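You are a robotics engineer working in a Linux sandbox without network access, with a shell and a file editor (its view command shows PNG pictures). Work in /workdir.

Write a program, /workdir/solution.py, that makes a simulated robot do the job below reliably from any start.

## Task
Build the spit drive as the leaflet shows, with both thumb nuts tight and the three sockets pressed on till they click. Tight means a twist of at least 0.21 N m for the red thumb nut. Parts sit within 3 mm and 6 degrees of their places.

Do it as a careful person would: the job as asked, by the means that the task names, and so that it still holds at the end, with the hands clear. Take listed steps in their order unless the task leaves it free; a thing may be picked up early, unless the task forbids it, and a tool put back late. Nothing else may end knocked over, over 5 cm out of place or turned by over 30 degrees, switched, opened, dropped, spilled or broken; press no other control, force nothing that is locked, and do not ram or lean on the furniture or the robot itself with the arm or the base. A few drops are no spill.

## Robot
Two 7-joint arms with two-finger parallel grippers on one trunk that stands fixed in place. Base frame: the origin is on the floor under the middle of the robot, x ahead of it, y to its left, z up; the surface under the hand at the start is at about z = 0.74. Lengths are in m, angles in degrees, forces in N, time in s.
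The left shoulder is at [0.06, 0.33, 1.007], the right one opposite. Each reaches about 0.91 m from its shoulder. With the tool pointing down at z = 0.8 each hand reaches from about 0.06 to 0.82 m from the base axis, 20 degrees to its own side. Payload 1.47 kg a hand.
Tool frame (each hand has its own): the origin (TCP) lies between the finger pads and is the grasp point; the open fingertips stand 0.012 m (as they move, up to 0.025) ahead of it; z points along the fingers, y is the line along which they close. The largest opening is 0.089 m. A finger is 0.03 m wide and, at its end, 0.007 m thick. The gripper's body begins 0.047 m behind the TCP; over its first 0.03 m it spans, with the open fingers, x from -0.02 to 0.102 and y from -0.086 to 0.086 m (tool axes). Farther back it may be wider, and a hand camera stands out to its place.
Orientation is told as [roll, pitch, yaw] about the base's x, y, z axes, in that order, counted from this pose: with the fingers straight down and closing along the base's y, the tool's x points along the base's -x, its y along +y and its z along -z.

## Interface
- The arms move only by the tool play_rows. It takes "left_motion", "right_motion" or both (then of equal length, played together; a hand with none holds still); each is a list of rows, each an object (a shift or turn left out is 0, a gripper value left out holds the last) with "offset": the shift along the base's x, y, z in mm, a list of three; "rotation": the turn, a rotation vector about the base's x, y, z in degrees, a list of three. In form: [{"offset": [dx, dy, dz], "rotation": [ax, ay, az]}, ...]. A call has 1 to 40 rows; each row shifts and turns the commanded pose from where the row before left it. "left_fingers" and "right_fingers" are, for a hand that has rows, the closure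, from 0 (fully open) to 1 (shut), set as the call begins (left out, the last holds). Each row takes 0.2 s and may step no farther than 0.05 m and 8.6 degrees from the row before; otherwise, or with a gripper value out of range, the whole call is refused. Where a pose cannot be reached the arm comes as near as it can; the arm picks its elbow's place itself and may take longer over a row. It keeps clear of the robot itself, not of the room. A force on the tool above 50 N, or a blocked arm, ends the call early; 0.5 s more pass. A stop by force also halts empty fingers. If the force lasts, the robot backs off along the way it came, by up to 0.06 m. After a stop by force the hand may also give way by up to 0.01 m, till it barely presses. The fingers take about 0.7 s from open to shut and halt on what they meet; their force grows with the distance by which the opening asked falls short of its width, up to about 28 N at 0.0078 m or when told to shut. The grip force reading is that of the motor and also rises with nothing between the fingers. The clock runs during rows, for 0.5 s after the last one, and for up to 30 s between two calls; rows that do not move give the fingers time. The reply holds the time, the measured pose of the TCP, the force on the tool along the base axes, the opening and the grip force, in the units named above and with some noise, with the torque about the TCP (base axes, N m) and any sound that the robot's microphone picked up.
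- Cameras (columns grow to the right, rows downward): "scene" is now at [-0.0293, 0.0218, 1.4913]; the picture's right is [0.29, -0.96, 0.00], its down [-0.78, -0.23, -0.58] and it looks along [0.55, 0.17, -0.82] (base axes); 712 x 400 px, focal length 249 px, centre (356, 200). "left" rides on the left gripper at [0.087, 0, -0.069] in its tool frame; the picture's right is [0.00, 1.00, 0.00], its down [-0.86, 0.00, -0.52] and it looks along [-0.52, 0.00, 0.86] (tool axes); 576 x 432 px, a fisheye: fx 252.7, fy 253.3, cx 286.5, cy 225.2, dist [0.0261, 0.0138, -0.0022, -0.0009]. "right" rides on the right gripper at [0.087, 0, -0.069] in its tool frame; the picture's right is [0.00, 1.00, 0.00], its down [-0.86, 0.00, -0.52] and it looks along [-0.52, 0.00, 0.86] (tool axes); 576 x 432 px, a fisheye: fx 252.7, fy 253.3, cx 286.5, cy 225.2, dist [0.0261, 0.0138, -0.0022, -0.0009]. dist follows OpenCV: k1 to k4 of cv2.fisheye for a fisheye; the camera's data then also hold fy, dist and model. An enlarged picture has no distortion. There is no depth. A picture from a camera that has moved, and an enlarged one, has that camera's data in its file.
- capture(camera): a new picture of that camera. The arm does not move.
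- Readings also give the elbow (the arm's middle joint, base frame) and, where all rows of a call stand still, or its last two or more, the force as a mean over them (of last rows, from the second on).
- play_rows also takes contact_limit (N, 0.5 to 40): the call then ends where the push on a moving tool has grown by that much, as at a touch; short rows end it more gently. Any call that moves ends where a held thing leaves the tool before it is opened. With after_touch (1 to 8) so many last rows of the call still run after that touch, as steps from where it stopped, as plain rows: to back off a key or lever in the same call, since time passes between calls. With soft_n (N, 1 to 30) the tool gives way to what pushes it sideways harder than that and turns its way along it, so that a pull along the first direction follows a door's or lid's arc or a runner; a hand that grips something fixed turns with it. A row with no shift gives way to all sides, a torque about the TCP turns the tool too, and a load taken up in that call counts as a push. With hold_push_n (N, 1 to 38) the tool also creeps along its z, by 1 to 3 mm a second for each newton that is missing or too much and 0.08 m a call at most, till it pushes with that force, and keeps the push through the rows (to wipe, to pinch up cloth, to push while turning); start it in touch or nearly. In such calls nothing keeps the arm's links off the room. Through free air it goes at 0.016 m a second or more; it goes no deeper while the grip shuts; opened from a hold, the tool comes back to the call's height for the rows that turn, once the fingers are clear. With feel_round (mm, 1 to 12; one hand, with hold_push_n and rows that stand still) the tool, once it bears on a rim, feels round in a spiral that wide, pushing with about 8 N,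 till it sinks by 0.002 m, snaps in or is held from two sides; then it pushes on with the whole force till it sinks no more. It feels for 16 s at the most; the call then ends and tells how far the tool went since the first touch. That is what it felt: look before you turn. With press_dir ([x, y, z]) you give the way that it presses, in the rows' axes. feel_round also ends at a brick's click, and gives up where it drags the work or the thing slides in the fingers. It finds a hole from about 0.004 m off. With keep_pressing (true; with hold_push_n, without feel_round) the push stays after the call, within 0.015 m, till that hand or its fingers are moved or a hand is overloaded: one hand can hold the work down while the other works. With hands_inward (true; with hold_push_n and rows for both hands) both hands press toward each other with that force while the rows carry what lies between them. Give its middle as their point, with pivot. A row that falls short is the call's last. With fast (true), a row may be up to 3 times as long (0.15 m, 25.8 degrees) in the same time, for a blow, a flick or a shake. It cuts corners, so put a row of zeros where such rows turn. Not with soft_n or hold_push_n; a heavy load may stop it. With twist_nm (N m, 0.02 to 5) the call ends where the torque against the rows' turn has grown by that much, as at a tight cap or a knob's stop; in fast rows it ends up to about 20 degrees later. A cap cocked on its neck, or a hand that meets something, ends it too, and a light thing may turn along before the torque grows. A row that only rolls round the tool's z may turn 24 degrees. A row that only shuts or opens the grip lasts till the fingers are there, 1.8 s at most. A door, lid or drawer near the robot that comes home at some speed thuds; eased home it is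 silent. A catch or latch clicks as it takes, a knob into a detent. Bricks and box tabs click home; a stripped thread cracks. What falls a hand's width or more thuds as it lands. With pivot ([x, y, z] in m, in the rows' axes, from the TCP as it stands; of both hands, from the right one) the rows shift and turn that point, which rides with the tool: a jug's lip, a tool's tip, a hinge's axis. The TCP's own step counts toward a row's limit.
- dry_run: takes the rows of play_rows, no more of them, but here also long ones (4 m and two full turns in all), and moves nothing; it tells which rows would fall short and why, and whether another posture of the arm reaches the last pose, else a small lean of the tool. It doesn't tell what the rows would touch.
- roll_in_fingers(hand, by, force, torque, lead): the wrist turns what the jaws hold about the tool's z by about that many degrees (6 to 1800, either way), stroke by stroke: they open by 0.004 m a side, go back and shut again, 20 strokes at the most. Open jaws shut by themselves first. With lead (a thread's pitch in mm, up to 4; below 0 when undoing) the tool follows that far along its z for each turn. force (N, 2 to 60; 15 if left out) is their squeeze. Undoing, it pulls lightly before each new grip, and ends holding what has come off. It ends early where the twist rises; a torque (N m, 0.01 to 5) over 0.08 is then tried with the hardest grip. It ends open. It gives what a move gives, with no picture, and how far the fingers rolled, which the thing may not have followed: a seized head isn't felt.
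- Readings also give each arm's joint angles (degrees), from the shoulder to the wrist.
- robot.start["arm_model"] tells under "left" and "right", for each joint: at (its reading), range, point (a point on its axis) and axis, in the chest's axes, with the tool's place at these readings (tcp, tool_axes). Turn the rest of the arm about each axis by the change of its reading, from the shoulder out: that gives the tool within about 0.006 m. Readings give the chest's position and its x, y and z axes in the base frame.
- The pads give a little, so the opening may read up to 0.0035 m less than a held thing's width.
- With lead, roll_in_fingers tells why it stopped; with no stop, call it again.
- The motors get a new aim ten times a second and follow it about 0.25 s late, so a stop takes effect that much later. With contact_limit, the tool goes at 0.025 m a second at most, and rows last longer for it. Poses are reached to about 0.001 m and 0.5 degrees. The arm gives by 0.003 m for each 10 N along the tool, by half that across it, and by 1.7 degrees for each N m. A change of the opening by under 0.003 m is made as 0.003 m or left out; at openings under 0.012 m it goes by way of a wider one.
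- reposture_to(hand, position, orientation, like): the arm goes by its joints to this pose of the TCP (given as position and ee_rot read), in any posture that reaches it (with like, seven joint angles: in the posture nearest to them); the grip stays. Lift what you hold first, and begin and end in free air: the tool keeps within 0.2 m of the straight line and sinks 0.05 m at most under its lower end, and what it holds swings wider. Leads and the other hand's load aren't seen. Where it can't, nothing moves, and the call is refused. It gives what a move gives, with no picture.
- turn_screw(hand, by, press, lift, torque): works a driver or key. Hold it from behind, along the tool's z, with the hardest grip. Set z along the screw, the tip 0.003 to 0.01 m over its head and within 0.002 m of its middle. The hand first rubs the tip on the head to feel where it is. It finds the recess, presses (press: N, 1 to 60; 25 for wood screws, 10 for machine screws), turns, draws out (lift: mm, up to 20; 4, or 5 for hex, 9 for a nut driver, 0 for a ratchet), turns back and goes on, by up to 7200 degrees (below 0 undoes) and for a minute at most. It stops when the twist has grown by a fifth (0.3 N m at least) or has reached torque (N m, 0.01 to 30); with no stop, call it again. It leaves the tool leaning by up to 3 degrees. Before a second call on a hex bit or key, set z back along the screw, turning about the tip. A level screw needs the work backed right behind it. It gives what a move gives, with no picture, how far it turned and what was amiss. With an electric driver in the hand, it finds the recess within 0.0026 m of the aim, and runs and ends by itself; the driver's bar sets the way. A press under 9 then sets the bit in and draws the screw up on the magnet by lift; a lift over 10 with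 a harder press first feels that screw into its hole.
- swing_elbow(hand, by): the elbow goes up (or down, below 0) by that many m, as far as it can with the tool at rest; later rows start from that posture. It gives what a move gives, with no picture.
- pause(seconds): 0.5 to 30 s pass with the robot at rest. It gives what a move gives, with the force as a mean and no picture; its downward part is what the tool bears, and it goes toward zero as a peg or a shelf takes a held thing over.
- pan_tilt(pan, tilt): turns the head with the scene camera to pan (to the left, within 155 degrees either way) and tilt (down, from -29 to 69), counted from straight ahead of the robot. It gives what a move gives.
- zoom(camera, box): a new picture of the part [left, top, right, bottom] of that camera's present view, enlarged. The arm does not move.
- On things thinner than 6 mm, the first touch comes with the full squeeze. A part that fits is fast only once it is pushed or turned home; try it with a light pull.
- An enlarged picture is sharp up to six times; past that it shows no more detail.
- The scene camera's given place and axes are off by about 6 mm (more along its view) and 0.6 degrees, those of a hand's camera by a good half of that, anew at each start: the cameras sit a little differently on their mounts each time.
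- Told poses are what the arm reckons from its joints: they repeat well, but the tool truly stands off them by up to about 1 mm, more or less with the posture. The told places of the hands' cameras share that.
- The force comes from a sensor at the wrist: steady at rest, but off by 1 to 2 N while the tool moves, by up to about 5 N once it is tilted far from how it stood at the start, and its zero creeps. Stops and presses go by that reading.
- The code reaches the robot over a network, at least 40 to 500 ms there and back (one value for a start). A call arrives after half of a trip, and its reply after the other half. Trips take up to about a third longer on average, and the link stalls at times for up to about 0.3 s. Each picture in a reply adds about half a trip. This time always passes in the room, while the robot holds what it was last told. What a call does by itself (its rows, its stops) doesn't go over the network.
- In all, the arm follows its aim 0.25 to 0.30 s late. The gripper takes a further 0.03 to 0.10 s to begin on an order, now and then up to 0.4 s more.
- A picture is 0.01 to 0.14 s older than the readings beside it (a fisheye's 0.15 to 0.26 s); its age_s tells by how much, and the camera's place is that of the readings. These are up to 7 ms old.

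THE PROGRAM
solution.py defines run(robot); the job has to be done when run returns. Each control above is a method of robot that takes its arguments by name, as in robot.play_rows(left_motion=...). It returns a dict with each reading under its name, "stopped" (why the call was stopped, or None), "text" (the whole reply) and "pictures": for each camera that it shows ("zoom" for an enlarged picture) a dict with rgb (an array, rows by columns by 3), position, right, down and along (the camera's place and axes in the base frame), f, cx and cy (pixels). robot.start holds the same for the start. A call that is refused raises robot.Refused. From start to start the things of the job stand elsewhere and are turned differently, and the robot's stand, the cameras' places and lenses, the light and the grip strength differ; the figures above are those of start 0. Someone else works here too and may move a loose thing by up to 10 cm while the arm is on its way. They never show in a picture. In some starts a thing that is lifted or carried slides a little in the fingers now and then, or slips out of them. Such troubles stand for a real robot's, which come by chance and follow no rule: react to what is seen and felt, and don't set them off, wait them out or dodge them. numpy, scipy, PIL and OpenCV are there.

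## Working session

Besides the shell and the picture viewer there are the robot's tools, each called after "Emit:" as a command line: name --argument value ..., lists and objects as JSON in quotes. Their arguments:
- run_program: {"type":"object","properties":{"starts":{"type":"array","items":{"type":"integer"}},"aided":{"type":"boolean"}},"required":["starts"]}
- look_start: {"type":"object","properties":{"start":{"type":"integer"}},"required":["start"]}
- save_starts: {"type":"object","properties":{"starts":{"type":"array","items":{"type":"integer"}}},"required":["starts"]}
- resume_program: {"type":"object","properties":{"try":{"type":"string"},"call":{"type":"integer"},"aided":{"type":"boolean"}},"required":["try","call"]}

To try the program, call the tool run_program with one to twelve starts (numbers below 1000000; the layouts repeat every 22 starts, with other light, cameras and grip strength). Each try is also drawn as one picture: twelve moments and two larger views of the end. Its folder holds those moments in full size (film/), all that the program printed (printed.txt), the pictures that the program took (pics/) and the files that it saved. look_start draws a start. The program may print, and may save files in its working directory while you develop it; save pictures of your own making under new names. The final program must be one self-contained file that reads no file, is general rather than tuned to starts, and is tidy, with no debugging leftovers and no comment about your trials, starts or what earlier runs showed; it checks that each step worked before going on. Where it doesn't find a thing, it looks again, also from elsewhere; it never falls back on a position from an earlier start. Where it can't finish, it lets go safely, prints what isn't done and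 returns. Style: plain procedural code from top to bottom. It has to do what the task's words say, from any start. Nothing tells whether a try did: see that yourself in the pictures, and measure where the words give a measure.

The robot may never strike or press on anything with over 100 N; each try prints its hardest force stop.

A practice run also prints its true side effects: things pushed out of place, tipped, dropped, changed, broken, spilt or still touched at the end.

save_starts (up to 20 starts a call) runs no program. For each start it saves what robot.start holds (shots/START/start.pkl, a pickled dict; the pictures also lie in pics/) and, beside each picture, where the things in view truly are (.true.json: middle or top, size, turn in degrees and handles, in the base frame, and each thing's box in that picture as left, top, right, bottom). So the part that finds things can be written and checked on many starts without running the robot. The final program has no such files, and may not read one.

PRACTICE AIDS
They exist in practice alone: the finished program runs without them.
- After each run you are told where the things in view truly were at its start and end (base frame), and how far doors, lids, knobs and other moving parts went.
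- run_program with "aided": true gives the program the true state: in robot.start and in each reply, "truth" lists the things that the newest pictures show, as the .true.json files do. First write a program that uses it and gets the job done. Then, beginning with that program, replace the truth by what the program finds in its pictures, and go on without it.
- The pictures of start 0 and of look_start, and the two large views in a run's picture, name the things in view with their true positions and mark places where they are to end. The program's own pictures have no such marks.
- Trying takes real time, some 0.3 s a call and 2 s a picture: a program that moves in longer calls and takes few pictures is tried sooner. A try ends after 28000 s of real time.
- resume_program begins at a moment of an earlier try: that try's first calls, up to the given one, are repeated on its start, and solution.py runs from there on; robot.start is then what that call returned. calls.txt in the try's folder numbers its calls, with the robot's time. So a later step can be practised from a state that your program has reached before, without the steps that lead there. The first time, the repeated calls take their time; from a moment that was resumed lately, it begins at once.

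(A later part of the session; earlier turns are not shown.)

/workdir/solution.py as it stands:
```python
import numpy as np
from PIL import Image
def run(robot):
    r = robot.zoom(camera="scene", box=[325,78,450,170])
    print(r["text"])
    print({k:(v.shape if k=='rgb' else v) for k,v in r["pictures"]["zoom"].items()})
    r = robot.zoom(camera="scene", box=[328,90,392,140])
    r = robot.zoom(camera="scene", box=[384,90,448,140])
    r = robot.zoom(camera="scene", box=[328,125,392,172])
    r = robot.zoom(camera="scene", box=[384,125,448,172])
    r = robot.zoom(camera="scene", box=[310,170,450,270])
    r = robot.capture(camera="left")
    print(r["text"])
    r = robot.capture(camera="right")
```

View /tmp/g.png

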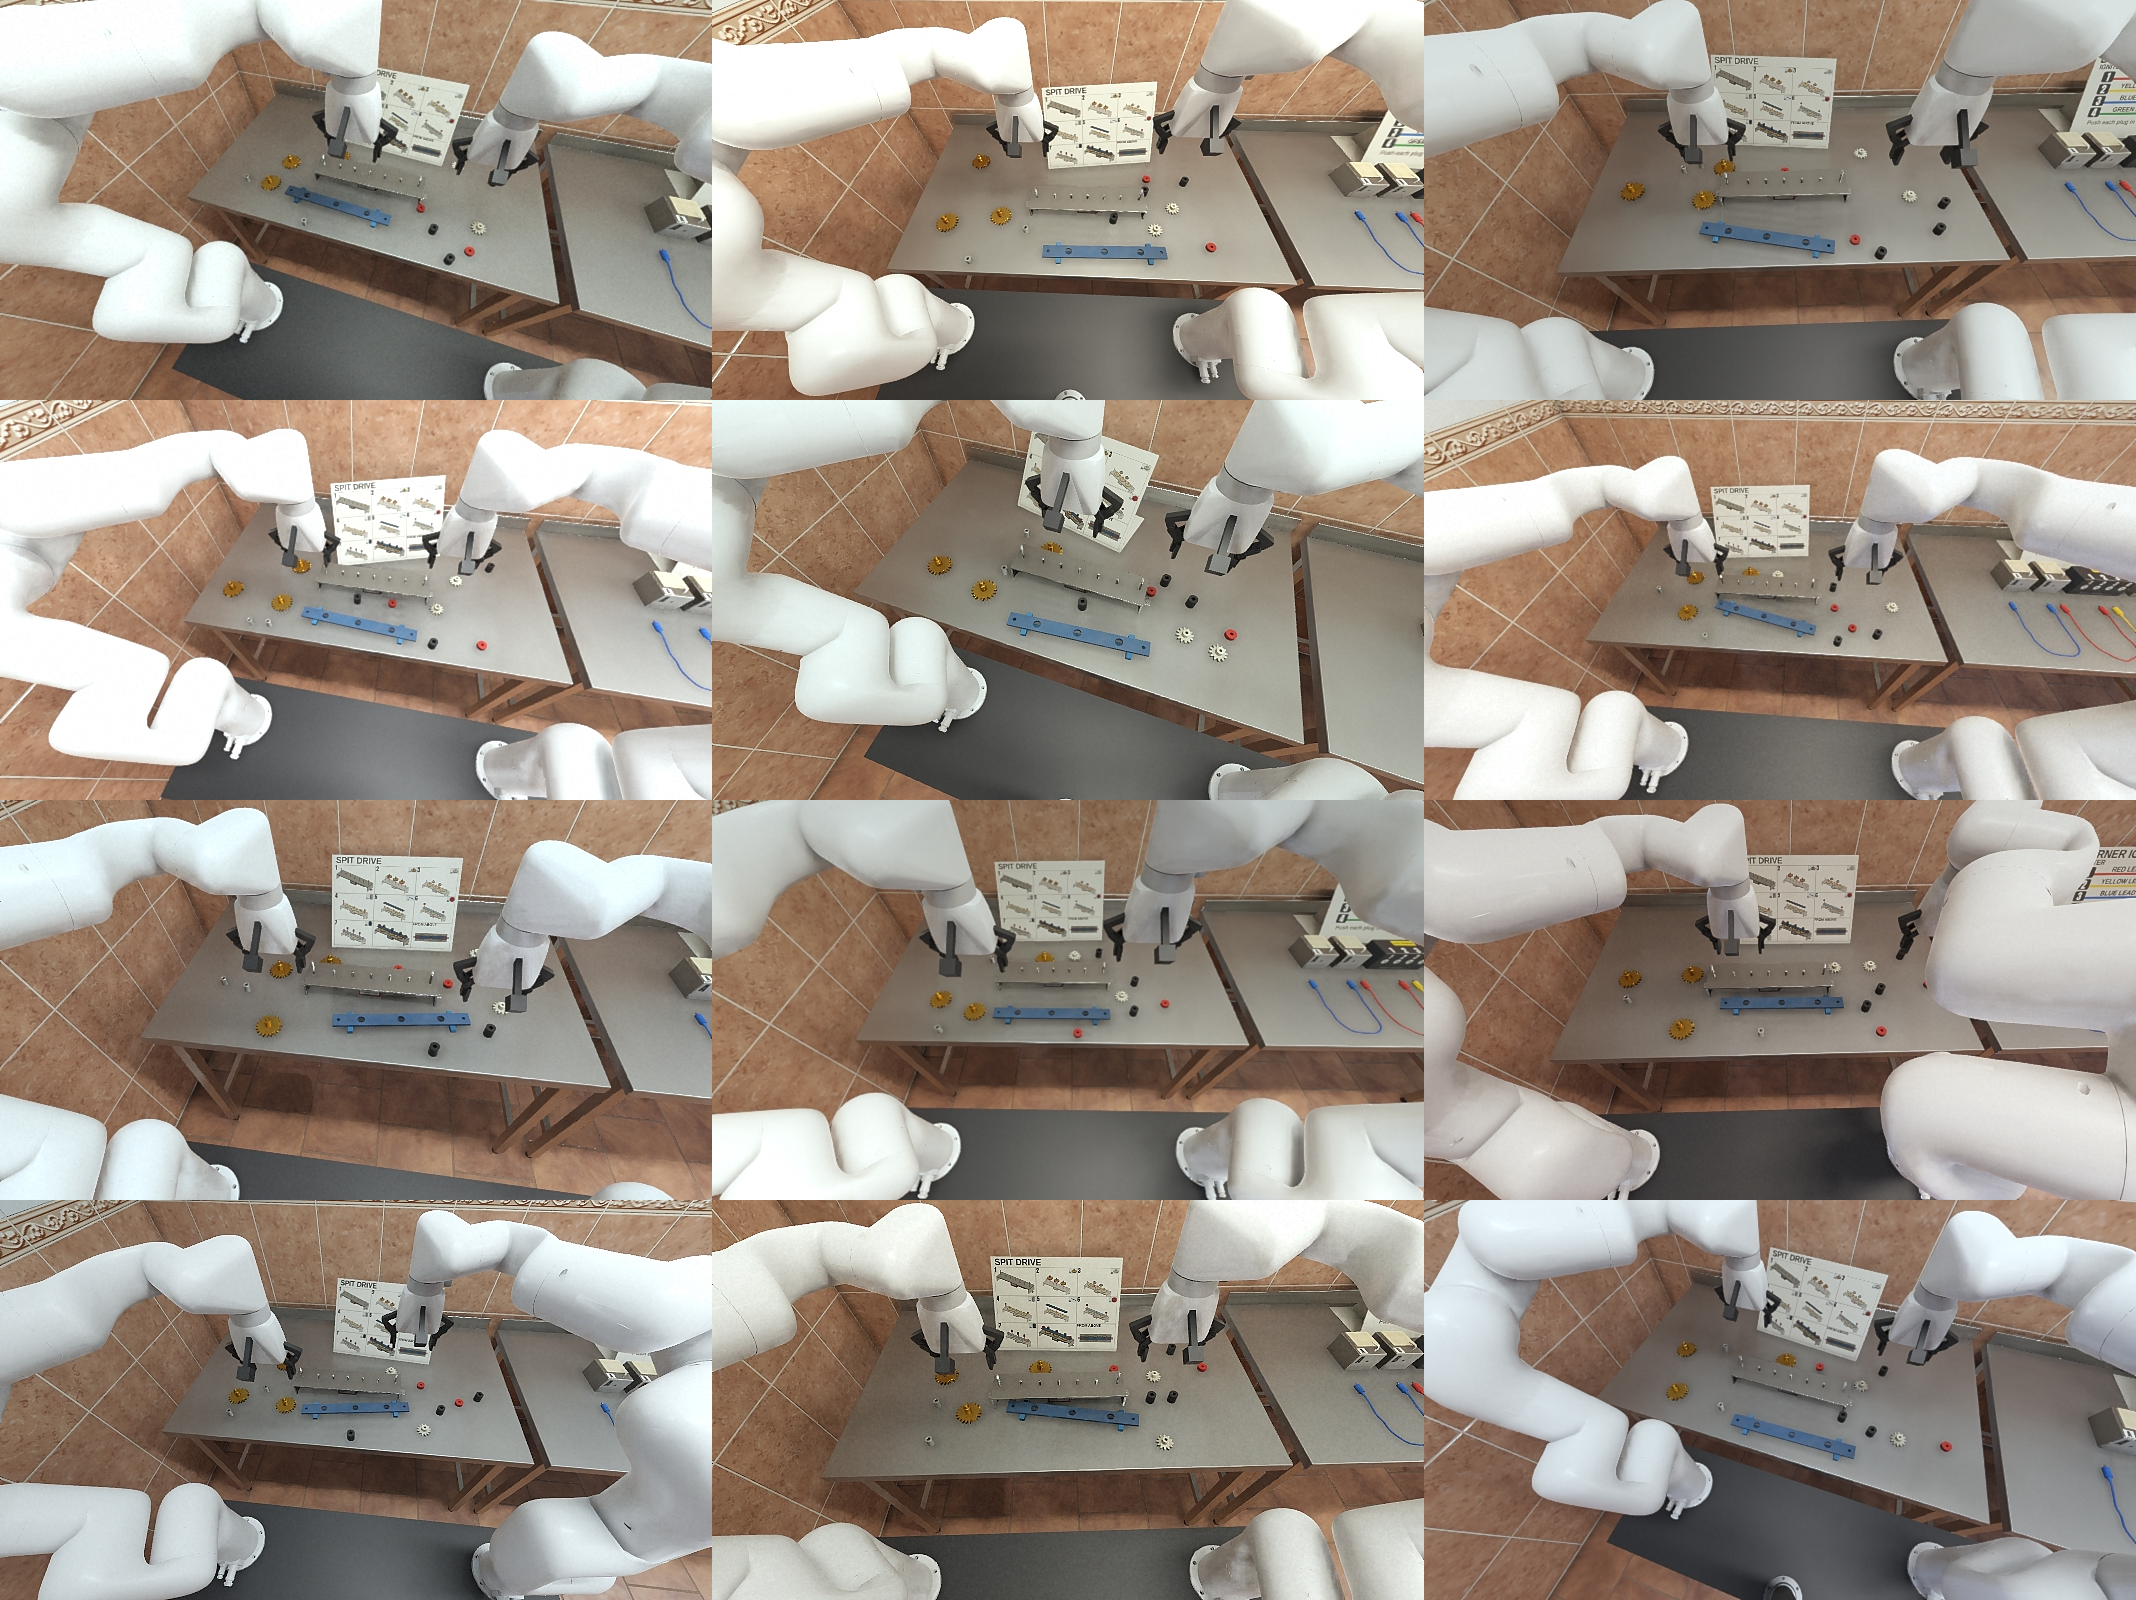

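```bash
mkdir -p /workdir/dev; cd /workdir; cat > dev/lib0.py <<'EOF'
import numpy as np, cv2, pickle, time
from scipy.spatial.transform import Rotation as Rot
R0 = np.diag([-1., 1, -1])
class S: pass
def Rz(d): return Rot.from_euler('z', d, degrees=True).as_matrix()
def ori(rpy): return Rot.from_euler('xyz', rpy, degrees=True).as_matrix() @ R0
def keep(r):
    S.r = {**getattr(S,'r',{}), **r}
    return r
def pos(h): return np.array(S.r[h+'_position'])
def rot(h): return ori(S.r[h+'_ee_rot'])
def move(h, p=None, R=None, step=0.04, astep=8, n=None, rv=None, **kw):
    d = np.zeros(3) if p is None else np.array(p)-pos(h)
    if rv is None: rv = np.zeros(3) if R is None else Rot.from_matrix(R@rot(h).T).as_rotvec(degrees=True)
    rv=np.array(rv,float)
    n = n or max(1, int(np.ceil(max(np.linalg.norm(d)/step, np.linalg.norm(rv)/astep))))
    rows = [{"offset": (d*1000/n).tolist(), "rotation": (rv/n).tolist()}]*n
    for i in range(0,n,40):
        r = keep(S.robot.play_rows(**{h+"_motion": rows[i:i+40]}, **kw))
    if r['stopped']: print('stopped', r['stopped'])
    return r
def fingers(h, c, n=1):
    return keep(S.robot.play_rows(**{h+"_motion": [{}]*n, h+"_fingers": c}))
def fish_project(cam, P):
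    P=np.atleast_2d(P)-cam['position']
    x,y,z=P@cam['right'],P@cam['down'],P@cam['along']
    if 'dist' not in cam: return np.c_[cam['cx']+cam['f']*x/z, cam['cy']+cam['f']*y/z]
    r=np.hypot(x,y); t=np.arctan2(r,z); k=cam['dist']
    td=t*(1+k[0]*t**2+k[1]*t**4+k[2]*t**6+k[3]*t**8)
    return np.c_[cam['cx']+cam['f']*td*x/np.maximum(r,1e-9), cam['cy']+cam['fy']*td*y/np.maximum(r,1e-9)]
EOF
cat > dev/e1.py <<'EOF'
def run(robot):
    S.robot=robot; keep(robot.start)
    print(robot.start.get('truth'))
    def look(h, P, yaw, dz, hw=48):
        move(h, [pos(h)[0],pos(h)[1],0.98])
        r=move(h, [P[0],P[1],0.98], ori([0,0,yaw]))
        r=move(h, [P[0],P[1],P[2]+dz], ori([0,0,yaw]))
        print(r['text'], list(r['pictures']))
        c=robot.capture(camera=h)['pictures'][h]
        u,v=fish_project(c,np.array(P))[0]
        z=robot.zoom(camera=h, box=[u-hw,v-hw*.75,u+hw,v+hw*.75])
        print(z['text'], {k:(v.shape if k=='rgb' else v) for k,v in z['pictures']['zoom'].items()})
    look('left',[0.419,0.264,0.763],0,0.07,90)
    look('left',[0.365,0.166,0.753],0,0.07)
    look('right',[0.381,-0.272,0.752],0,0.07,60)
    look('right',[0.321,-0.438,0.749],0,0.07)
    look('right',[0.59,-0.412,0.756],0,0.07)
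    look('right',[0.48,-0.2,0.80],0,0.09,60)
EOF
cat dev/lib0.py dev/e1.py > solution.py
```

```text
(no output)
```

Emit:
run_program --starts '[1]' --aided true

```text
start 1: the program ran to its end; ended at 42 s after 30 calls; force stops 0; side effects: none; picture: runs/004_start1/film.png
truly, at the start (base frame, m): large brass gear middle [0.679, 0.399, 0.763], turned 138.0 degrees; large brass gear middle [0.386, 0.447, 0.763], turned 22.0 degrees; large brass gear middle [0.419, 0.264, 0.763], turned -146.0 degrees; small white gear middle [0.381, -0.272, 0.752], turned -88.0 degrees; spacer sleeve middle [0.25, 0.33, 0.753], turned -174.0 degrees; small white gear middle [0.472, -0.347, 0.752], turned -38.0 degrees; spacer sleeve middle [0.365, 0.166, 0.753], turned 57.0 degrees; blue bearing bar middle [0.29, -0.094, 0.758], turned -89.0 degrees; red thumb nut middle [0.321, -0.438, 0.749], turned -130.0 degrees; red thumb nut middle [0.601, -0.272, 0.749], turned -14.0 degrees; black spit socket middle [0.415, -0.132, 0.756], turned 170.0 degrees; black spit socket middle [0.536, -0.254, 0.756], turned 138.0 degrees; black spit socket middle [0.59, -0.412, 0.756], turned 166.0 degrees; bar rest middle [0.29, -0.094, 0.747], turned -89.0 degrees; leaflet middle [0.772, -0.082, 0.873], turned -83.0 degrees
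truly, at the end (base frame, m): large brass gear middle [0.679, 0.399, 0.763], turned 138.0 degrees; large brass gear middle [0.386, 0.447, 0.763], turned 22.0 degrees; large brass gear middle [0.419, 0.264, 0.763], turned -146.0 degrees; small white gear middle [0.381, -0.272, 0.752], turned -88.0 degrees; spacer sleeve middle [0.25, 0.33, 0.753], turned -174.0 degrees; small white gear middle [0.472, -0.347, 0.752], turned -38.0 degrees; spacer sleeve middle [0.365, 0.166, 0.753], turned 57.0 degrees; blue bearing bar middle [0.29, -0.094, 0.758], turned -89.0 degrees; red thumb nut middle [0.321, -0.438, 0.749], turned -130.0 degrees; red thumb nut middle [0.601, -0.272, 0.749], turned -14.0 degrees; black spit socket middle [0.415, -0.132, 0.756], turned 170.0 degrees; black spit socket middle [0.536, -0.254, 0.756], turned 138.0 degrees; black spit socket middle [0.59, -0.412, 0.756], turned 166.0 degrees; bar rest middle [0.29, -0.094, 0.747], turned -89.0 degrees; leaflet middle [0.772, -0.082, 0.873], turned -83.0 degrees
90 times; it has an f, cx and cy of its own {'position': array([ 0.2352, -0.4368,  0.8904]), 'right': array([ 1.1e-03,  1.0e+00, -1.0e-04]), 'down': array([ 0.857 , -0.0009,  0.5152]), 'along': array([ 5.152e-01, -6.000e-04, -8.570e-01]), 'f': 1489.9, 'cx': 298.1, 'cy': 280.5, 'age_s': 0.187, 'rgb': (576, 576, 3)}
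clock: 33.3
left_position: [0.3654, 0.1661, 0.8234]
left_ee_rot: [-0.1, 0.1, 0.1]
left_force: [-0.3, 0.4, 0.1]
left_moment: [-0.06, -0.04, 0.0]
left_opening: 0.0889
left_finger_force: 0.1
left_joint angles: [50.1, -9.1, -22.7, 153.0, -5.8, 35.6, -147.5]
left_elbow: [0.0761, 0.342, 1.3039]
right_position: [0.5902, -0.4114, 0.8257]
right_ee_rot: [0.0, 0.1, 0.0]
right_force: [-0.3, 0.5, 0.3]
right_moment: [-0.07, -0.04, 0.01]
right_opening: 0.0889
right_finger_force: 0.0
right_joint angles: [111.8, -53.8, -106.2, 107.4, -57.3, 67.1, -153.0]
right_elbow: [0.1981, -0.5392, 1.1679]
right joints allow a turn about the tool's z of: [360.0, -20.0]
chest position: [0.0001, -0.0, 1.007]
chest axes: [[1.0, 0.0, 0.0], [0.0, 1.0, 0.0], [0.0, 0.0, 1.0]]
head pan, tilt: [1.9, 55.0] []
5.89 times; it has an f, cx and cy of its own {'position': array([ 0.5043, -0.4097,  0.8966]), 'right': array([ 9.e-04,  1.e+00, -4.e-04]), 'down': array([ 8.567e-01, -6.000e-04,  5.158e-01]), 'along': array([ 5.158e-01, -8.000e-04, -8.567e-01]), 'f': 1488.0, 'cx': 309.4, 'cy': 278.6, 'age_s': 0.167, 'rgb': (576, 576, 3)}
clock: 40.1
left_position: [0.3654, 0.1661, 0.8234]
left_ee_rot: [-0.1, 0.1, 0.1]
left_force: [0.0, 0.7, -0.1]
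left_moment: [-0.1, -0.01, 0.0]
left_opening: 0.0889
left_finger_force: 0.1
left_joint angles: [50.1, -9.1, -22.7, 153.0, -5.8, 35.6, -147.5]
left_elbow: [0.0761, 0.3419, 1.304]
right_position: [0.48, -0.2005, 0.8911]
right_ee_rot: [-0.2, 0.0, 0.0]
right_force: [0.1, 0.1, 0.8]
right_moment: [-0.01, 0.01, 0.0]
right_opening: 0.0889
right_finger_force: 0.1
right_joint angles: [111.5, -35.0, -86.8, 127.6, -40.7, 61.8, -132.4]
right_elbow: [0.1688, -0.4652, 1.2491]
right joints allow a turn about the tool's z of: [360.0, -50.0]
chest position: [0.0001, -0.0, 1.007]
chest axes: [[1.0, 0.0, 0.0], [0.0, 1.0, 0.0], [0.0, 0.0, 1.0]]
head pan, tilt: [1.9, 55.0] []
4.64 times; it has an f, cx and cy of its own {'position': array([ 0.3939, -0.1992,  0.9614]), 'right': array([ 3.0e-04,  1.0e+00, -2.8e-03]), 'down': array([0.8558, 0.0012, 0.5174]), 'along': array([ 0.5174, -0.0025, -0.8558]), 'f': 1172.2, 'cx': 291.0, 'cy': 353.8, 'age_s': 0.169, 'rgb': (576, 576, 3)}
```

```bash
cd /workdir; cat > dev/grid.py <<'EOF'
import sys, numpy as np
from PIL import Image, ImageDraw
def grid(files, cols, size, out='/tmp/g.png'):
    ims=[Image.open(f).convert('RGB') if isinstance(f,str) else Image.fromarray(f) for f in files]
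    rows=(len(ims)+cols-1)//cols
    hmax=max(int(i.height*size/i.width) for i in ims)
    G=Image.new('RGB',(cols*size,rows*hmax))
    for k,i in enumerate(ims):
        j=i.resize((size,int(i.height*size/i.width)),Image.LANCZOS)
        if isinstance(files[k],str): ImageDraw.Draw(j).text((2,2),files[k].split('/')[-1],fill=(255,255,0))
        G.paste(j,((k%cols)*size,(k//cols)*hmax))
    G.save(out)
if __name__=='__main__':
    grid(sys.argv[3:],int(sys.argv[1]),int(sys.argv[2]))
EOF
ls runs/004_start1/pics; head -c 1500 runs/004_start1/printed.txt; python3 dev/grid.py 3 576 runs/004_start1/pics/*zoom.png
```

```text
000_left.json
000_left.png
000_right.json
000_right.png
000_scene.json
000_scene.png
005_left.json
005_left.png
006_zoom.json
006_zoom.png
011_left.json
011_left.png
012_zoom.json
012_zoom.png
017_right.json
017_right.png
018_zoom.json
018_zoom.png
023_right.json
023_right.png
024_zoom.json
024_zoom.png
029_right.json
029_right.png
030_zoom.json
030_zoom.png
036_right.json
036_right.png
037_zoom.json
037_zoom.png
[{'name': 'large brass gear', 'centre': [0.679, 0.399, 0.763], 'size': [0.076, 0.076, 0.046], 'yaw': 138.0, 'tilt': 0, 'foot_top_z': [0.74, 0.786]}, {'name': 'large brass gear', 'centre': [0.386, 0.447, 0.763], 'size': [0.076, 0.076, 0.046], 'yaw': 22.0, 'tilt': 0, 'foot_top_z': [0.74, 0.786]}, {'name': 'large brass gear', 'centre': [0.419, 0.264, 0.763], 'size': [0.076, 0.076, 0.046], 'yaw': -146.0, 'tilt': 0, 'foot_top_z': [0.74, 0.786]}, {'name': 'small white gear', 'centre': [0.381, -0.272, 0.752], 'size': [0.048, 0.048, 0.024], 'yaw': -88.0, 'tilt': 0, 'foot_top_z': [0.74, 0.764]}, {'name': 'spacer sleeve', 'centre': [0.25, 0.33, 0.753], 'size': [0.019, 0.019, 0.026], 'yaw': -174.0, 'tilt': 0, 'foot_top_z': [0.74, 0.766]}, {'name': 'small white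 gear', 'centre': [0.472, -0.347, 0.752], 'size': [0.048, 0.048, 0.024], 'yaw': -38.0, 'tilt': 0, 'foot_top_z': [0.74, 0.764]}, {'name': 'spacer sleeve', 'centre': [0.365, 0.166, 0.753], 'size': [0.019, 0.019, 0.026], 'yaw': 57.0, 'tilt': 0, 'foot_top_z': [0.74, 0.766]}, {'name': 'blue bearing bar', 'centre': [0.29, -0.094, 0.758], 'size': [0.39, 0.04, 0.008], 'yaw': -89.0, 'tilt': 0, 'foot_top_z': [0.754, 0.762]}, {'name': 'red thumb nut', 'centre': [0.321, -0.438, 0.749], 'size': [0.03, 0.03, 0.019], 'yaw': -130.0, 'tilt': 0, 'foot_top_z': [0.74, 0.759]}, {'name': 'red thumb nut', 'centre': [0.601, -0.272, 0.749], 'size': [0.03, 0.03, 0.019], 'yaw': -14.0, 'tilt': 0, 'foot_top_z': [0.74, 0.759]}, {'name': 'black spit socket', 'ce
```

View /tmp/g.png

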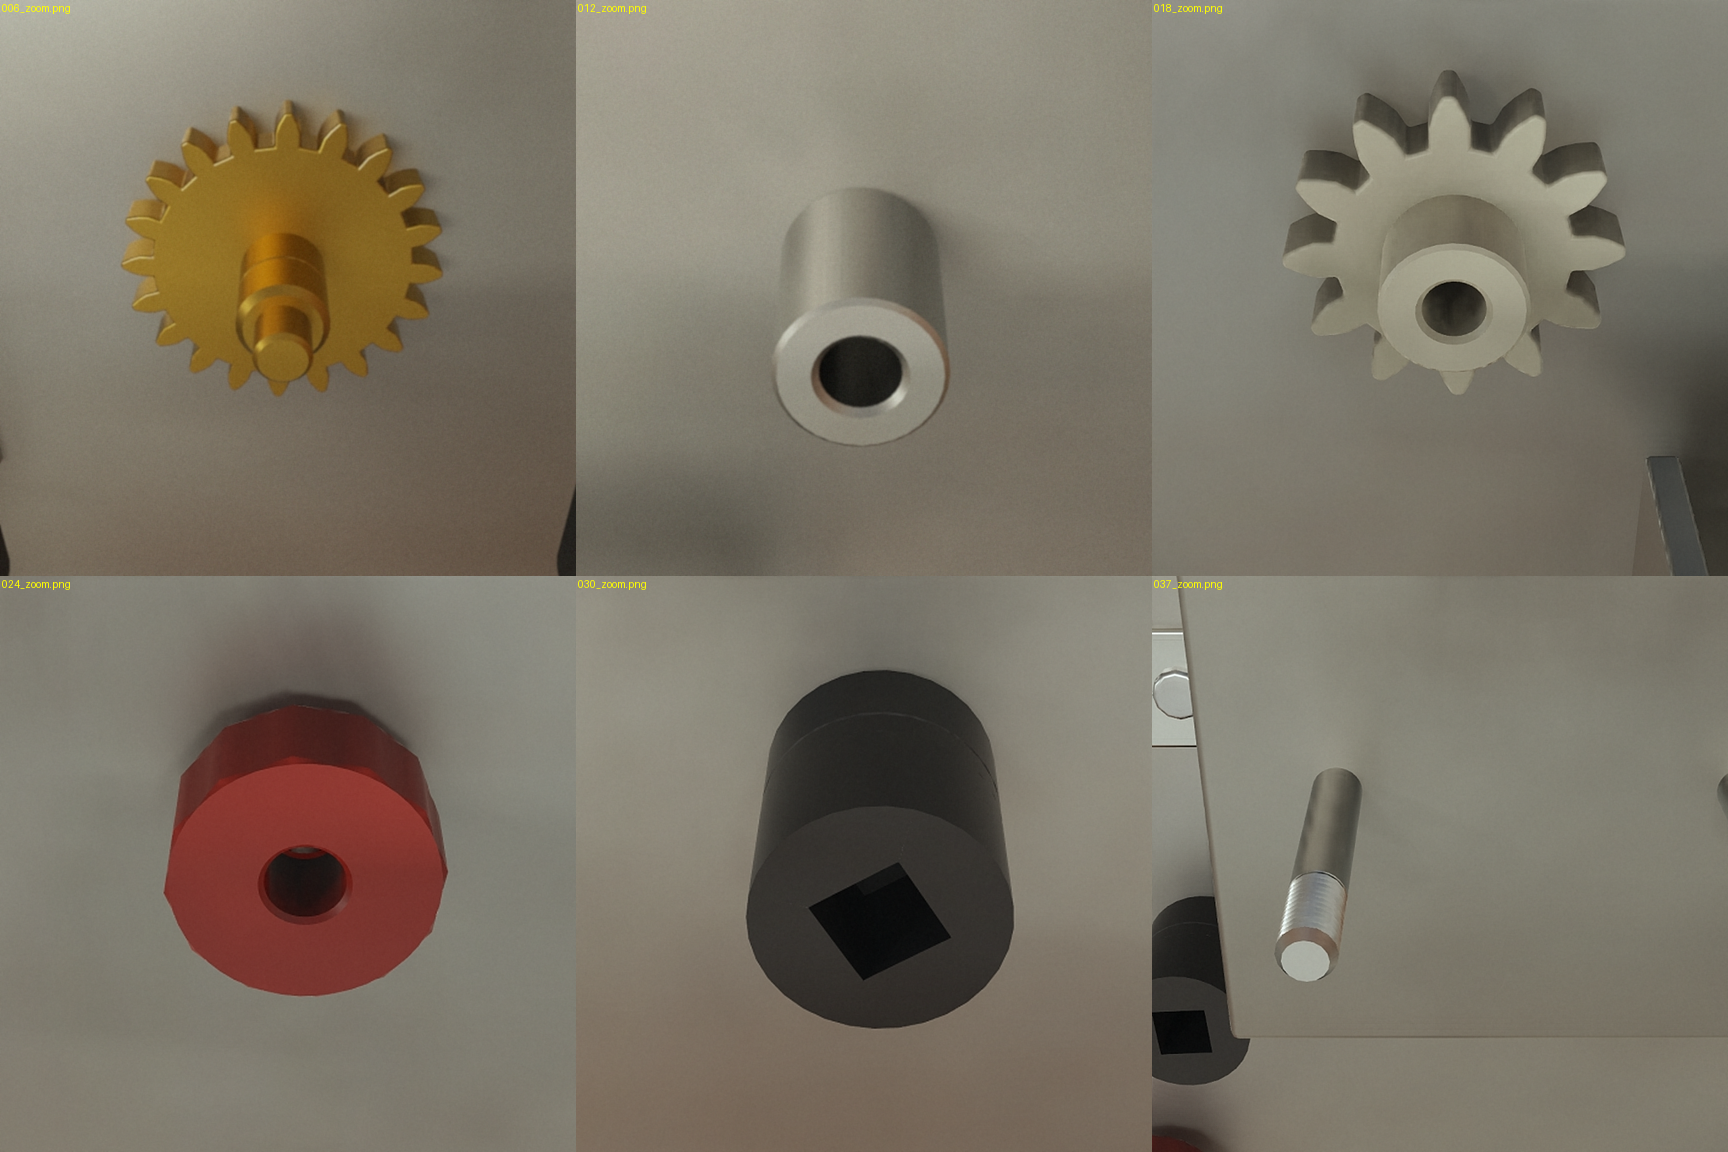

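```bash
cd /workdir
cat > dev/e2.py <<'EOF'
def run(robot):
    S.robot=robot; keep(robot.start)
    def zoom(h,P,hw):
        c=robot.capture(camera=h)['pictures'][h]
        u,v=fish_project(c,np.array(P))[0]
        return robot.zoom(camera=h, box=[u-hw,v-hw,u+hw,v+hw])
    h='right'
    move('left',[0.35,0.4,1.04])
    # leaflet
    move(h,[0.58,-0.17,0.96],ori([0,-25,0]))
    zoom(h,[0.715,-0.21,0.785],50)
    zoom(h,[0.715,-0.09,0.785],60)
    move(h,[0.48,-0.17,0.96],ori([0,0,0]))
    for yaw in (0,-90,-180):
        for y in (-0.2,-0.05,0.1):
            r=move(h,[0.48,y,0.92],rv=[0,0,0])
            if abs((S.r[h+'_ee_rot'][2]-yaw+180)%360-180)>5: r=move(h,rv=[0,0,-90])
            r=move(h,[0.48,y,0.92],ori([0,0,yaw]))
            print(yaw,y,S.r[h+'_position'],S.r[h+'_ee_rot'],S.r['right_joint angles'])
            zoom(h,[0.48,y,0.82],90)
    r=robot.zoom(camera='scene',box=[330,130,450,230])
    print(r['text'])
EOF
cat dev/lib0.py dev/e2.py > solution.py
```

```text
(no output)
```

Emit:
run_program --starts '[1]' --aided true

```text
start 1: the program ran to its end; ended at 63 s after 46 calls; force stops 0; side effects: none; picture: runs/005_start1/film.png
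truly, at the start (base frame, m): large brass gear middle [0.679, 0.399, 0.763], turned 138.0 degrees; large brass gear middle [0.386, 0.447, 0.763], turned 22.0 degrees; large brass gear middle [0.419, 0.264, 0.763], turned -146.0 degrees; small white gear middle [0.381, -0.272, 0.752], turned -88.0 degrees; spacer sleeve middle [0.25, 0.33, 0.753], turned -174.0 degrees; small white gear middle [0.472, -0.347, 0.752], turned -38.0 degrees; spacer sleeve middle [0.365, 0.166, 0.753], turned 57.0 degrees; blue bearing bar middle [0.29, -0.094, 0.758], turned -89.0 degrees; red thumb nut middle [0.321, -0.438, 0.749], turned -130.0 degrees; red thumb nut middle [0.601, -0.272, 0.749], turned -14.0 degrees; black spit socket middle [0.415, -0.132, 0.756], turned 170.0 degrees; black spit socket middle [0.536, -0.254, 0.756], turned 138.0 degrees; black spit socket middle [0.59, -0.412, 0.756], turned 166.0 degrees; bar rest middle [0.29, -0.094, 0.747], turned -89.0 degrees; leaflet middle [0.772, -0.082, 0.873], turned -83.0 degrees
truly, at the end (base frame, m): large brass gear middle [0.679, 0.399, 0.763], turned 138.0 degrees; large brass gear middle [0.386, 0.447, 0.763], turned 22.0 degrees; large brass gear middle [0.419, 0.264, 0.763], turned -146.0 degrees; small white gear middle [0.381, -0.272, 0.752], turned -88.0 degrees; spacer sleeve middle [0.25, 0.33, 0.753], turned -174.0 degrees; small white gear middle [0.472, -0.347, 0.752], turned -38.0 degrees; spacer sleeve middle [0.365, 0.166, 0.753], turned 57.0 degrees; blue bearing bar middle [0.29, -0.094, 0.758], turned -89.0 degrees; red thumb nut middle [0.321, -0.438, 0.749], turned -130.0 degrees; red thumb nut middle [0.601, -0.272, 0.749], turned -14.0 degrees; black spit socket middle [0.415, -0.132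, 0.756], turned 170.0 degrees; black spit socket middle [0.536, -0.254, 0.756], turned 138.0 degrees; black spit socket middle [0.59, -0.412, 0.756], turned 166.0 degrees; bar rest middle [0.29, -0.094, 0.747], turned -89.0 degrees; leaflet middle [0.772, -0.082, 0.873], turned -83.0 degrees
0 -0.2 [0.4797, -0.2004, 0.92] [-0.2, 0.1, 0.1] [97.4, -12.2, -77.5, 127.5, -14.5, 56.3, -151.7]
0 -0.05 [0.4797, -0.0489, 0.9204] [-0.2, -0.2, 0.0] [152.2, -22.1, -111.7, 112.7, -23.9, 61.0, -129.0]
0 0.1 [0.4794, 0.0979, 0.9197] [0.2, 0.0, 0.0] [175.3, -67.5, -89.5, 83.7, -67.7, 92.7, -100.4]
-90 -0.2 [0.48, -0.2008, 0.9202] [0.2, 0.1, -90.0] [115.3, -60.4, -76.9, 123.1, -58.4, 83.8, -29.9]
-90 -0.05 [0.4798, -0.0499, 0.92] [0.2, 0.1, -90.0] [143.8, -55.8, -86.9, 109.4, -56.7, 81.5, -18.3]
-90 0.1 [0.4804, 0.0976, 0.92] [0.0, 0.1, -89.9] [175.4, -64.0, -93.1, 83.8, -63.8, 89.8, -11.7]
-180 -0.2 [0.4791, -0.1998, 0.9193] [0.1, 0.2, 179.9] [113.8, -54.7, -78.3, 123.8, -54.6, 79.3, 58.0]
-180 -0.05 [0.4806, -0.0506, 0.9193] [-0.5, 0.2, -179.9] [143.1, -50.6, -89.7, 110.2, -52.3, 77.0, 69.0]
-180 0.1 [0.4808, 0.0987, 0.9198] [-0.4, 0.0, 179.6] [175.4, -64.7, -92.5, 83.6, -64.5, 90.1, 79.0]
4.00 times; it has an f, cx and cy of its own
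```

```bash
cd /workdir; python3 dev/grid.py 4 440 runs/005_start1/pics/*zoom.png
```

```text
(no output)
```

View /tmp/g.png

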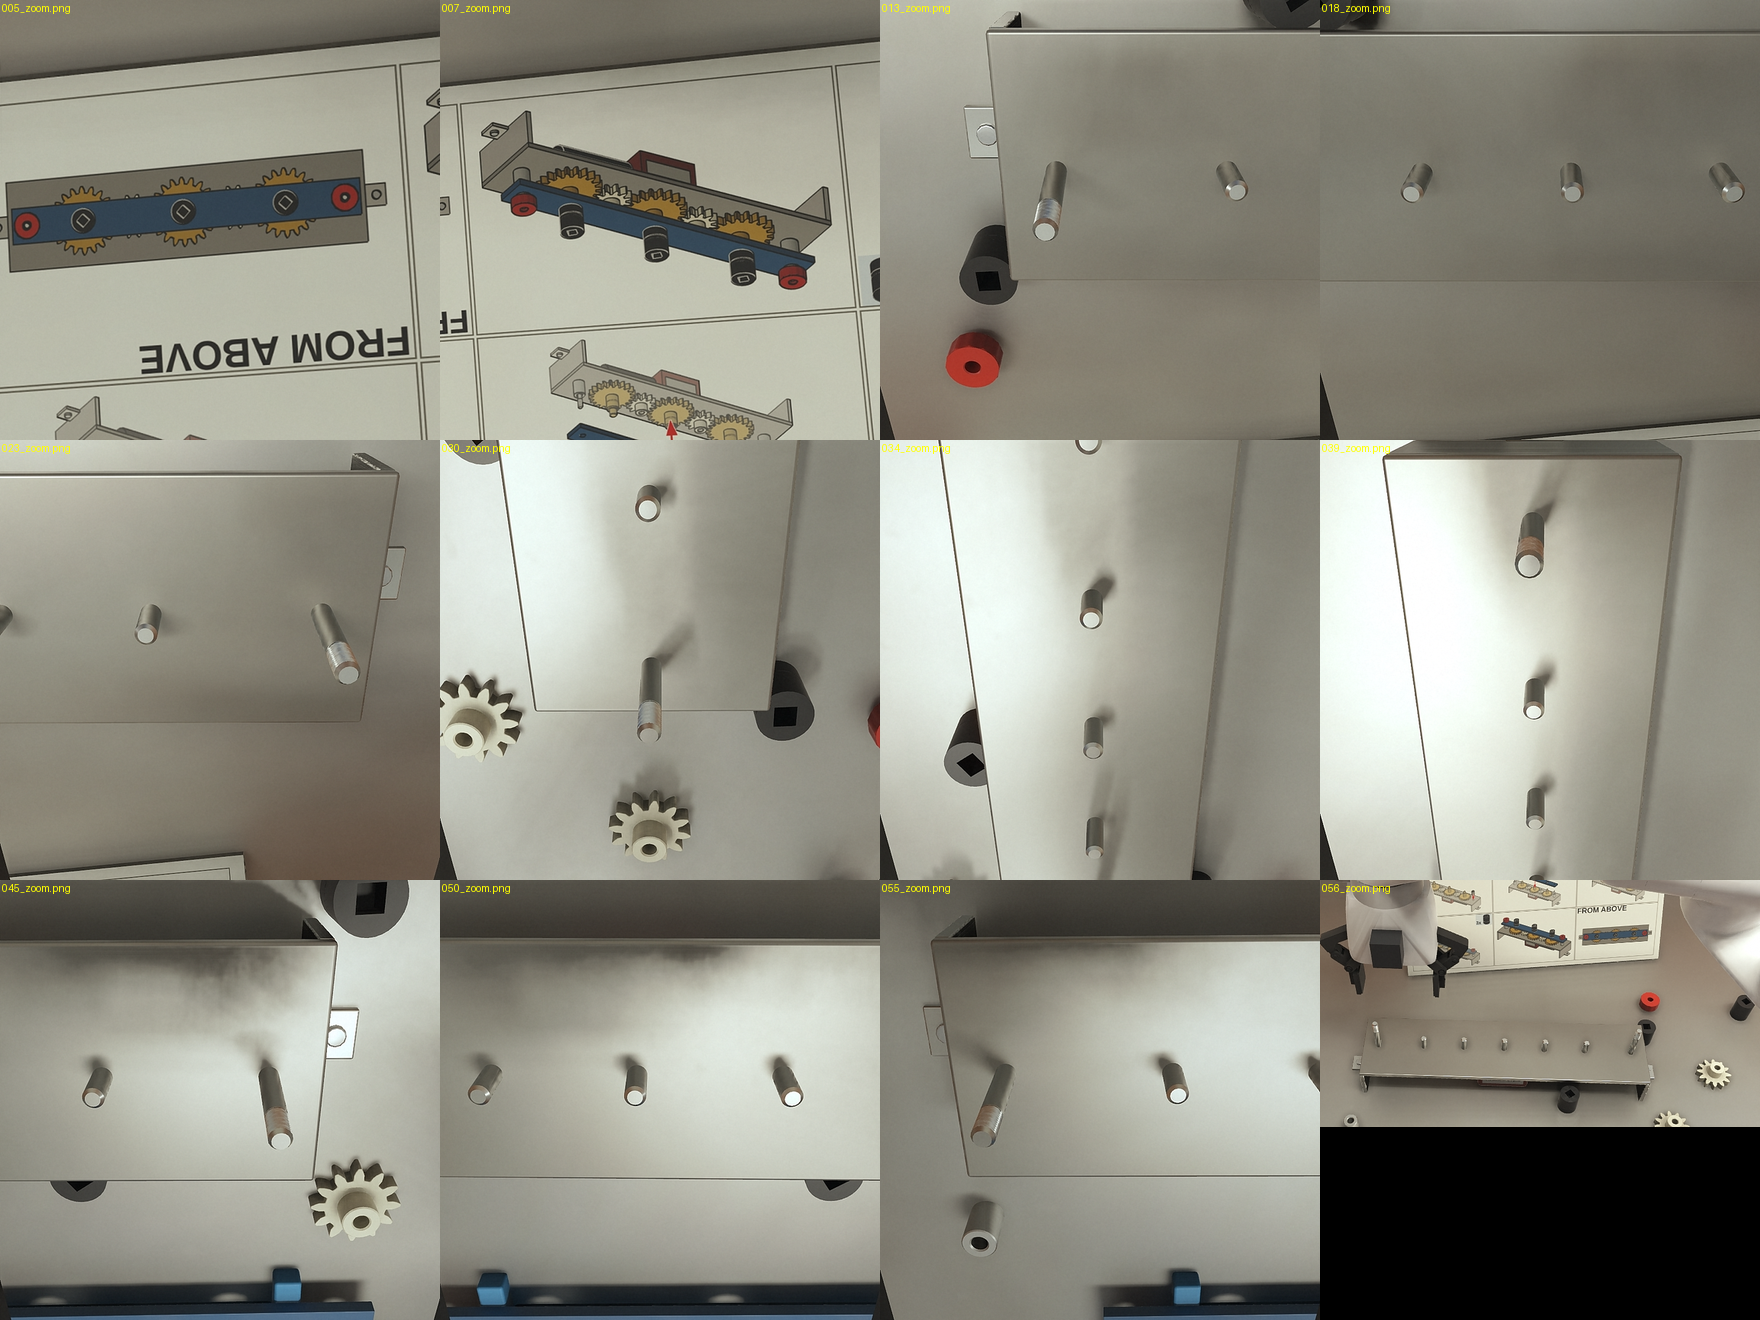

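```bash
cd /workdir; cat > dev/vis0.py <<'EOF'
import json, glob, numpy as np, cv2
from PIL import Image
from scipy.spatial.transform import Rotation as Rot
from scipy.optimize import least_squares
def load(f):
    c=json.load(open(f[:-4]+'.json'))
    c={k:(np.array(v) if isinstance(v,list) else v) for k,v in c.items()}
    c['rgb']=np.array(Image.open(f).convert('RGB')); c['name']=f.split('/')[-1]
    return c
def corrected(c,d):
    A=np.c_[c['right'],c['down'],c['along']]
    B=A@Rot.from_rotvec(d[3:]).as_matrix()
    return {**c,'position':c['position']+A@d[:3],'right':B[:,0],'down':B[:,1],'along':B[:,2]}
def project(cam,P):
    P=np.asarray(P,float)-cam['position']
    x,y,z=P@cam['right'],P@cam['down'],P@cam['along']
    if 'dist' not in cam: return np.stack([cam['cx']+cam['f']*x/z, cam['cy']+cam['f']*y/z],-1)
    r=np.maximum(np.hypot(x,y),1e-9); t=np.arctan2(r,z); k=cam['dist']
    td=t*(1+k[0]*t**2+k[1]*t**4+k[2]*t**6+k[3]*t**8)
    return np.stack([cam['cx']+cam['f']*td*x/r, cam['cy']+cam['fy']*td*y/r],-1)
def plan(cam,c,z,half,res):
    n=int(half/res); g=np.arange(-n,n+1)*res
    X,Y=np.meshgrid(c[0]+g,c[1]+g,indexing='ij')
    uv=project(cam,np.stack([X,Y,np.full_like(X,z)],-1)).astype(np.float32)
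    return cv2.remap(cam['rgb'],uv[...,0],uv[...,1],cv2.INTER_CUBIC),g
def ring_score(img,r,sig=1.0,cap=None,n=48):
    G=cv2.GaussianBlur(img.astype(np.float32),(0,0),sig)
    gx=cv2.Sobel(G,cv2.CV_32F,0,1)/8; gy=cv2.Sobel(G,cv2.CV_32F,1,0)/8
    S=0
    for a in np.arange(n)*2*np.pi/n:
        g=np.sqrt(np.linalg.norm(gx*np.cos(a)+gy*np.sin(a),axis=-1))
        M=np.float32([[1,0,-r*np.sin(a)],[0,1,-r*np.cos(a)]])
        S=S+cv2.warpAffine(g,M,g.shape[::-1])
    return S/n
EOF
cat > /tmp/b.py <<'EOF'
import sys; sys.path.insert(0,'dev')
from vis0 import *; from grid import grid
cams=[load(f) for f in sorted(glob.glob('runs/005_start1/pics/*zoom.png'))[2:11]]
# hand seeds from the montage (440 px tiles)
seed={0:{0:(165,231),1:(356,190)},1:{2:(93,191),3:(252,191),4:(411,192)},2:{5:(146,195),6:(348,234)},
3:{1:(208,69),0:(209,294)},4:{3:(211,179),2:(213,311),1:(215,412)},5:{6:(208,124),5:(213,271),4:(215,382)},
6:{1:(93,219),0:(280,260)},7:{4:(39,216),3:(195,217),2:(352,218)},8:{6:(103,258),5:(298,215)}}
obs=[(i,k,np.array(v)*576/440) for i in seed for k,v in seed[i].items()]
def res(x,obs):
    P=x[6:].reshape(7,3)
    return np.r_[np.concatenate([project(corrected(cams[i],x[:6]),P[k])-uv for i,k,uv in obs]),x[:3]/0.003*.5,x[3:6]/0.006*.5]
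x0=np.r_[np.zeros(6),np.array([[0.48,-0.05+s,0.82] for s in (-.18,-.11,-.055,0,.055,.11,.18)]).ravel()]
s=least_squares(res,x0,args=(obs,))
np.set_printoptions(precision=2,suppress=True,linewidth=150)
print(s.x[:3]*1000,np.degrees(s.x[3:6]));print(s.x[6:].reshape(7,3)*1000); print(np.std(s.fun))
for it in range(2):
  P=s.x[6:].reshape(7,3); obs2=[]; ims=[]
  for i,k,uv in obs:
    c=corrected(cams[i],s.x[:6])
    im,g=plan(c,P[k],P[k][2],0.007,0.0001)
    best=max(((S.max(),r,np.unravel_index(S.argmax(),S.shape)) for r in range(26,35) for S in [ring_score(im,r,2)]))
    q=P[k]+[g[best[2][0]],g[best[2][1]],0]
    obs2.append((i,k,project(c,q))); 
    im=im.copy(); cv2.circle(im,best[2][::-1],best[1],(255,0,0),1); ims.append(im)
    if it: print(i,k,best[1],(q-P[k])*1000)
  s=least_squares(res,s.x,args=(obs2,))
print(s.x[:3]*1000,np.degrees(s.x[3:6]));P=s.x[6:].reshape(7,3)*1000;print(P); print(np.std(s.fun)); print(np.linalg.norm(np.diff(P[:,:2],axis=0),axis=1))
np.save('/tmp/x.npy',s.x)
grid(ims,8,160)
EOF
python3 /tmp/b.py
```

```text
[-0.57  4.66 -0.08] [ 0.48 -0.25  0.38]
[[ 474.77 -217.85  839.85]
 [ 474.98 -153.01  808.47]
 [ 474.57  -96.94  808.49]
 [ 474.99  -40.2   808.49]
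 [ 475.37   16.53  808.48]
 [ 475.51   73.07  809.54]
 [ 475.92  138.14  840.1 ]]
0.7584773612048609
0 0 30 [-0.1  0.1  0. ]
0 1 28 [-0.2  0.1  0. ]
1 2 28 [-0.1 -0.1  0. ]
1 3 28 [-0.2 -0.1  0. ]
1 4 28 [ 0.  -0.1  0. ]
2 5 28 [ 0.  -0.2  0. ]
2 6 30 [ 0.  -0.1  0. ]
3 1 28 [ 0.1 -0.1  0. ]
3 0 29 [ 0.1 -0.1  0. ]
4 3 28 [ 0.2 -0.1  0. ]
4 2 28 [0.2 0.1 0. ]
4 1 28 [ 0.  -0.1  0. ]
5 6 30 [0. 0. 0.]
5 5 28 [0.1 0.1 0. ]
5 4 28 [0.1 0.  0. ]
6 1 28 [0. 0. 0.]
6 0 30 [0. 0. 0.]
7 4 28 [0.  0.1 0. ]
7 3 28 [-0.1  0.1  0. ]
7 2 28 [-0.2  0.   0. ]
8 6 29 [0.  0.1 0. ]
8 5 28 [-0.1  0.1  0. ]
[-0.79  3.31  0.03] [-0.15 -0.15  0.29]
[[ 474.77 -217.86  841.59]
 [ 475.07 -153.34  811.53]
 [ 475.02  -96.6   811.82]
 [ 475.3   -40.18  811.75]
 [ 475.51   16.36  811.41]
 [ 475.69   73.2   812.03]
 [ 475.99  137.88  841.93]]
0.3587651815215425
[64.53 56.73 56.43 56.53 56.85 64.68]
```

View /tmp/g.png

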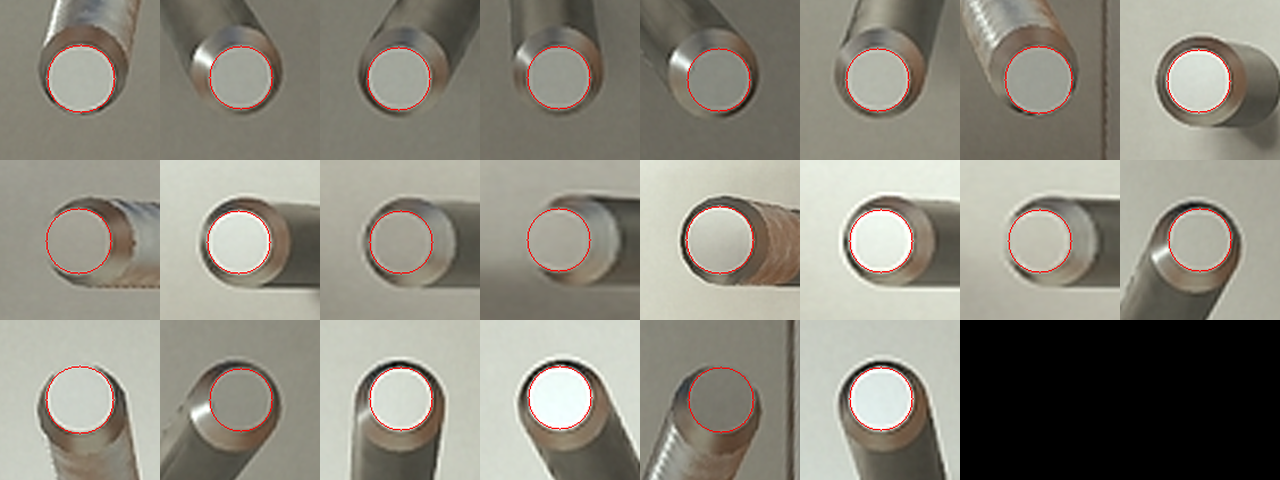

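```bash
cd /workdir
cat > dev/e3.py <<'EOF'
def run(robot):
    S.robot=robot; keep(robot.start)
    h='left'
    move('right',[0.35,-0.45,1.1])
    move(h,[0.54,0.36,0.80])
    for c in (0,0.25,0.5,0.62,0.75,0.85,1):
        fingers(h,c,4)
        move(h,[0.54,0.36,0.772])
        r=move(h,[0.54,0.36,0.745],step=0.002,contact_limit=3)
        r2=keep(robot.pause(seconds=0.5))
        print(c,r['left_opening'],r['left_position'],r['left_force'],r2['left_position'],r2['left_force'],r2['left_finger_force'])
        move(h,[0.54,0.36,0.78])
    print(r['text'],list(r))
    move(h,[0.5,0.2,0.92])
    for p in ([0.505,0.10,0.83],[0.4757,0.0732,0.85],[0.476,0.1379,0.88]):
        move(h,[p[0],p[1],0.92]); move(h,p)
        r=move(h,[p[0],p[1],p[2]-0.03],step=0.002,contact_limit=3)
        r2=keep(robot.pause(seconds=0.5))
        print(p,r2['left_position'],r2['left_force'])
        move(h,[p[0],p[1],0.92])
    move(h,[0.35,0.1,1.1])
    sc=robot.start['pictures']['scene']
    P=sc['position']+sc['along']*0.5+sc['right']*0.05
    for k,x in enumerate((-sc['along'],sc['down'])):
        z=sc['right']; R=np.c_[x,np.cross(z,x),z]
        rpy=Rot.from_matrix(R@R0.T).as_euler('xyz',degrees=True)
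        try: r=keep(robot.reposture_to(hand=h,position=P.tolist(),orientation=rpy.tolist()))
        except robot.Refused as e: print(e); continue
        for c in (0,0.68):
            r=fingers(h,c,4)
            print(r['left_position'],r['left_ee_rot'],r['left_opening'])
            z=robot.zoom(camera='scene',box=[250,150,420,250])
    print(list(z))
EOF
cat dev/lib0.py dev/e3.py > solution.py
```

```text
(no output)
```

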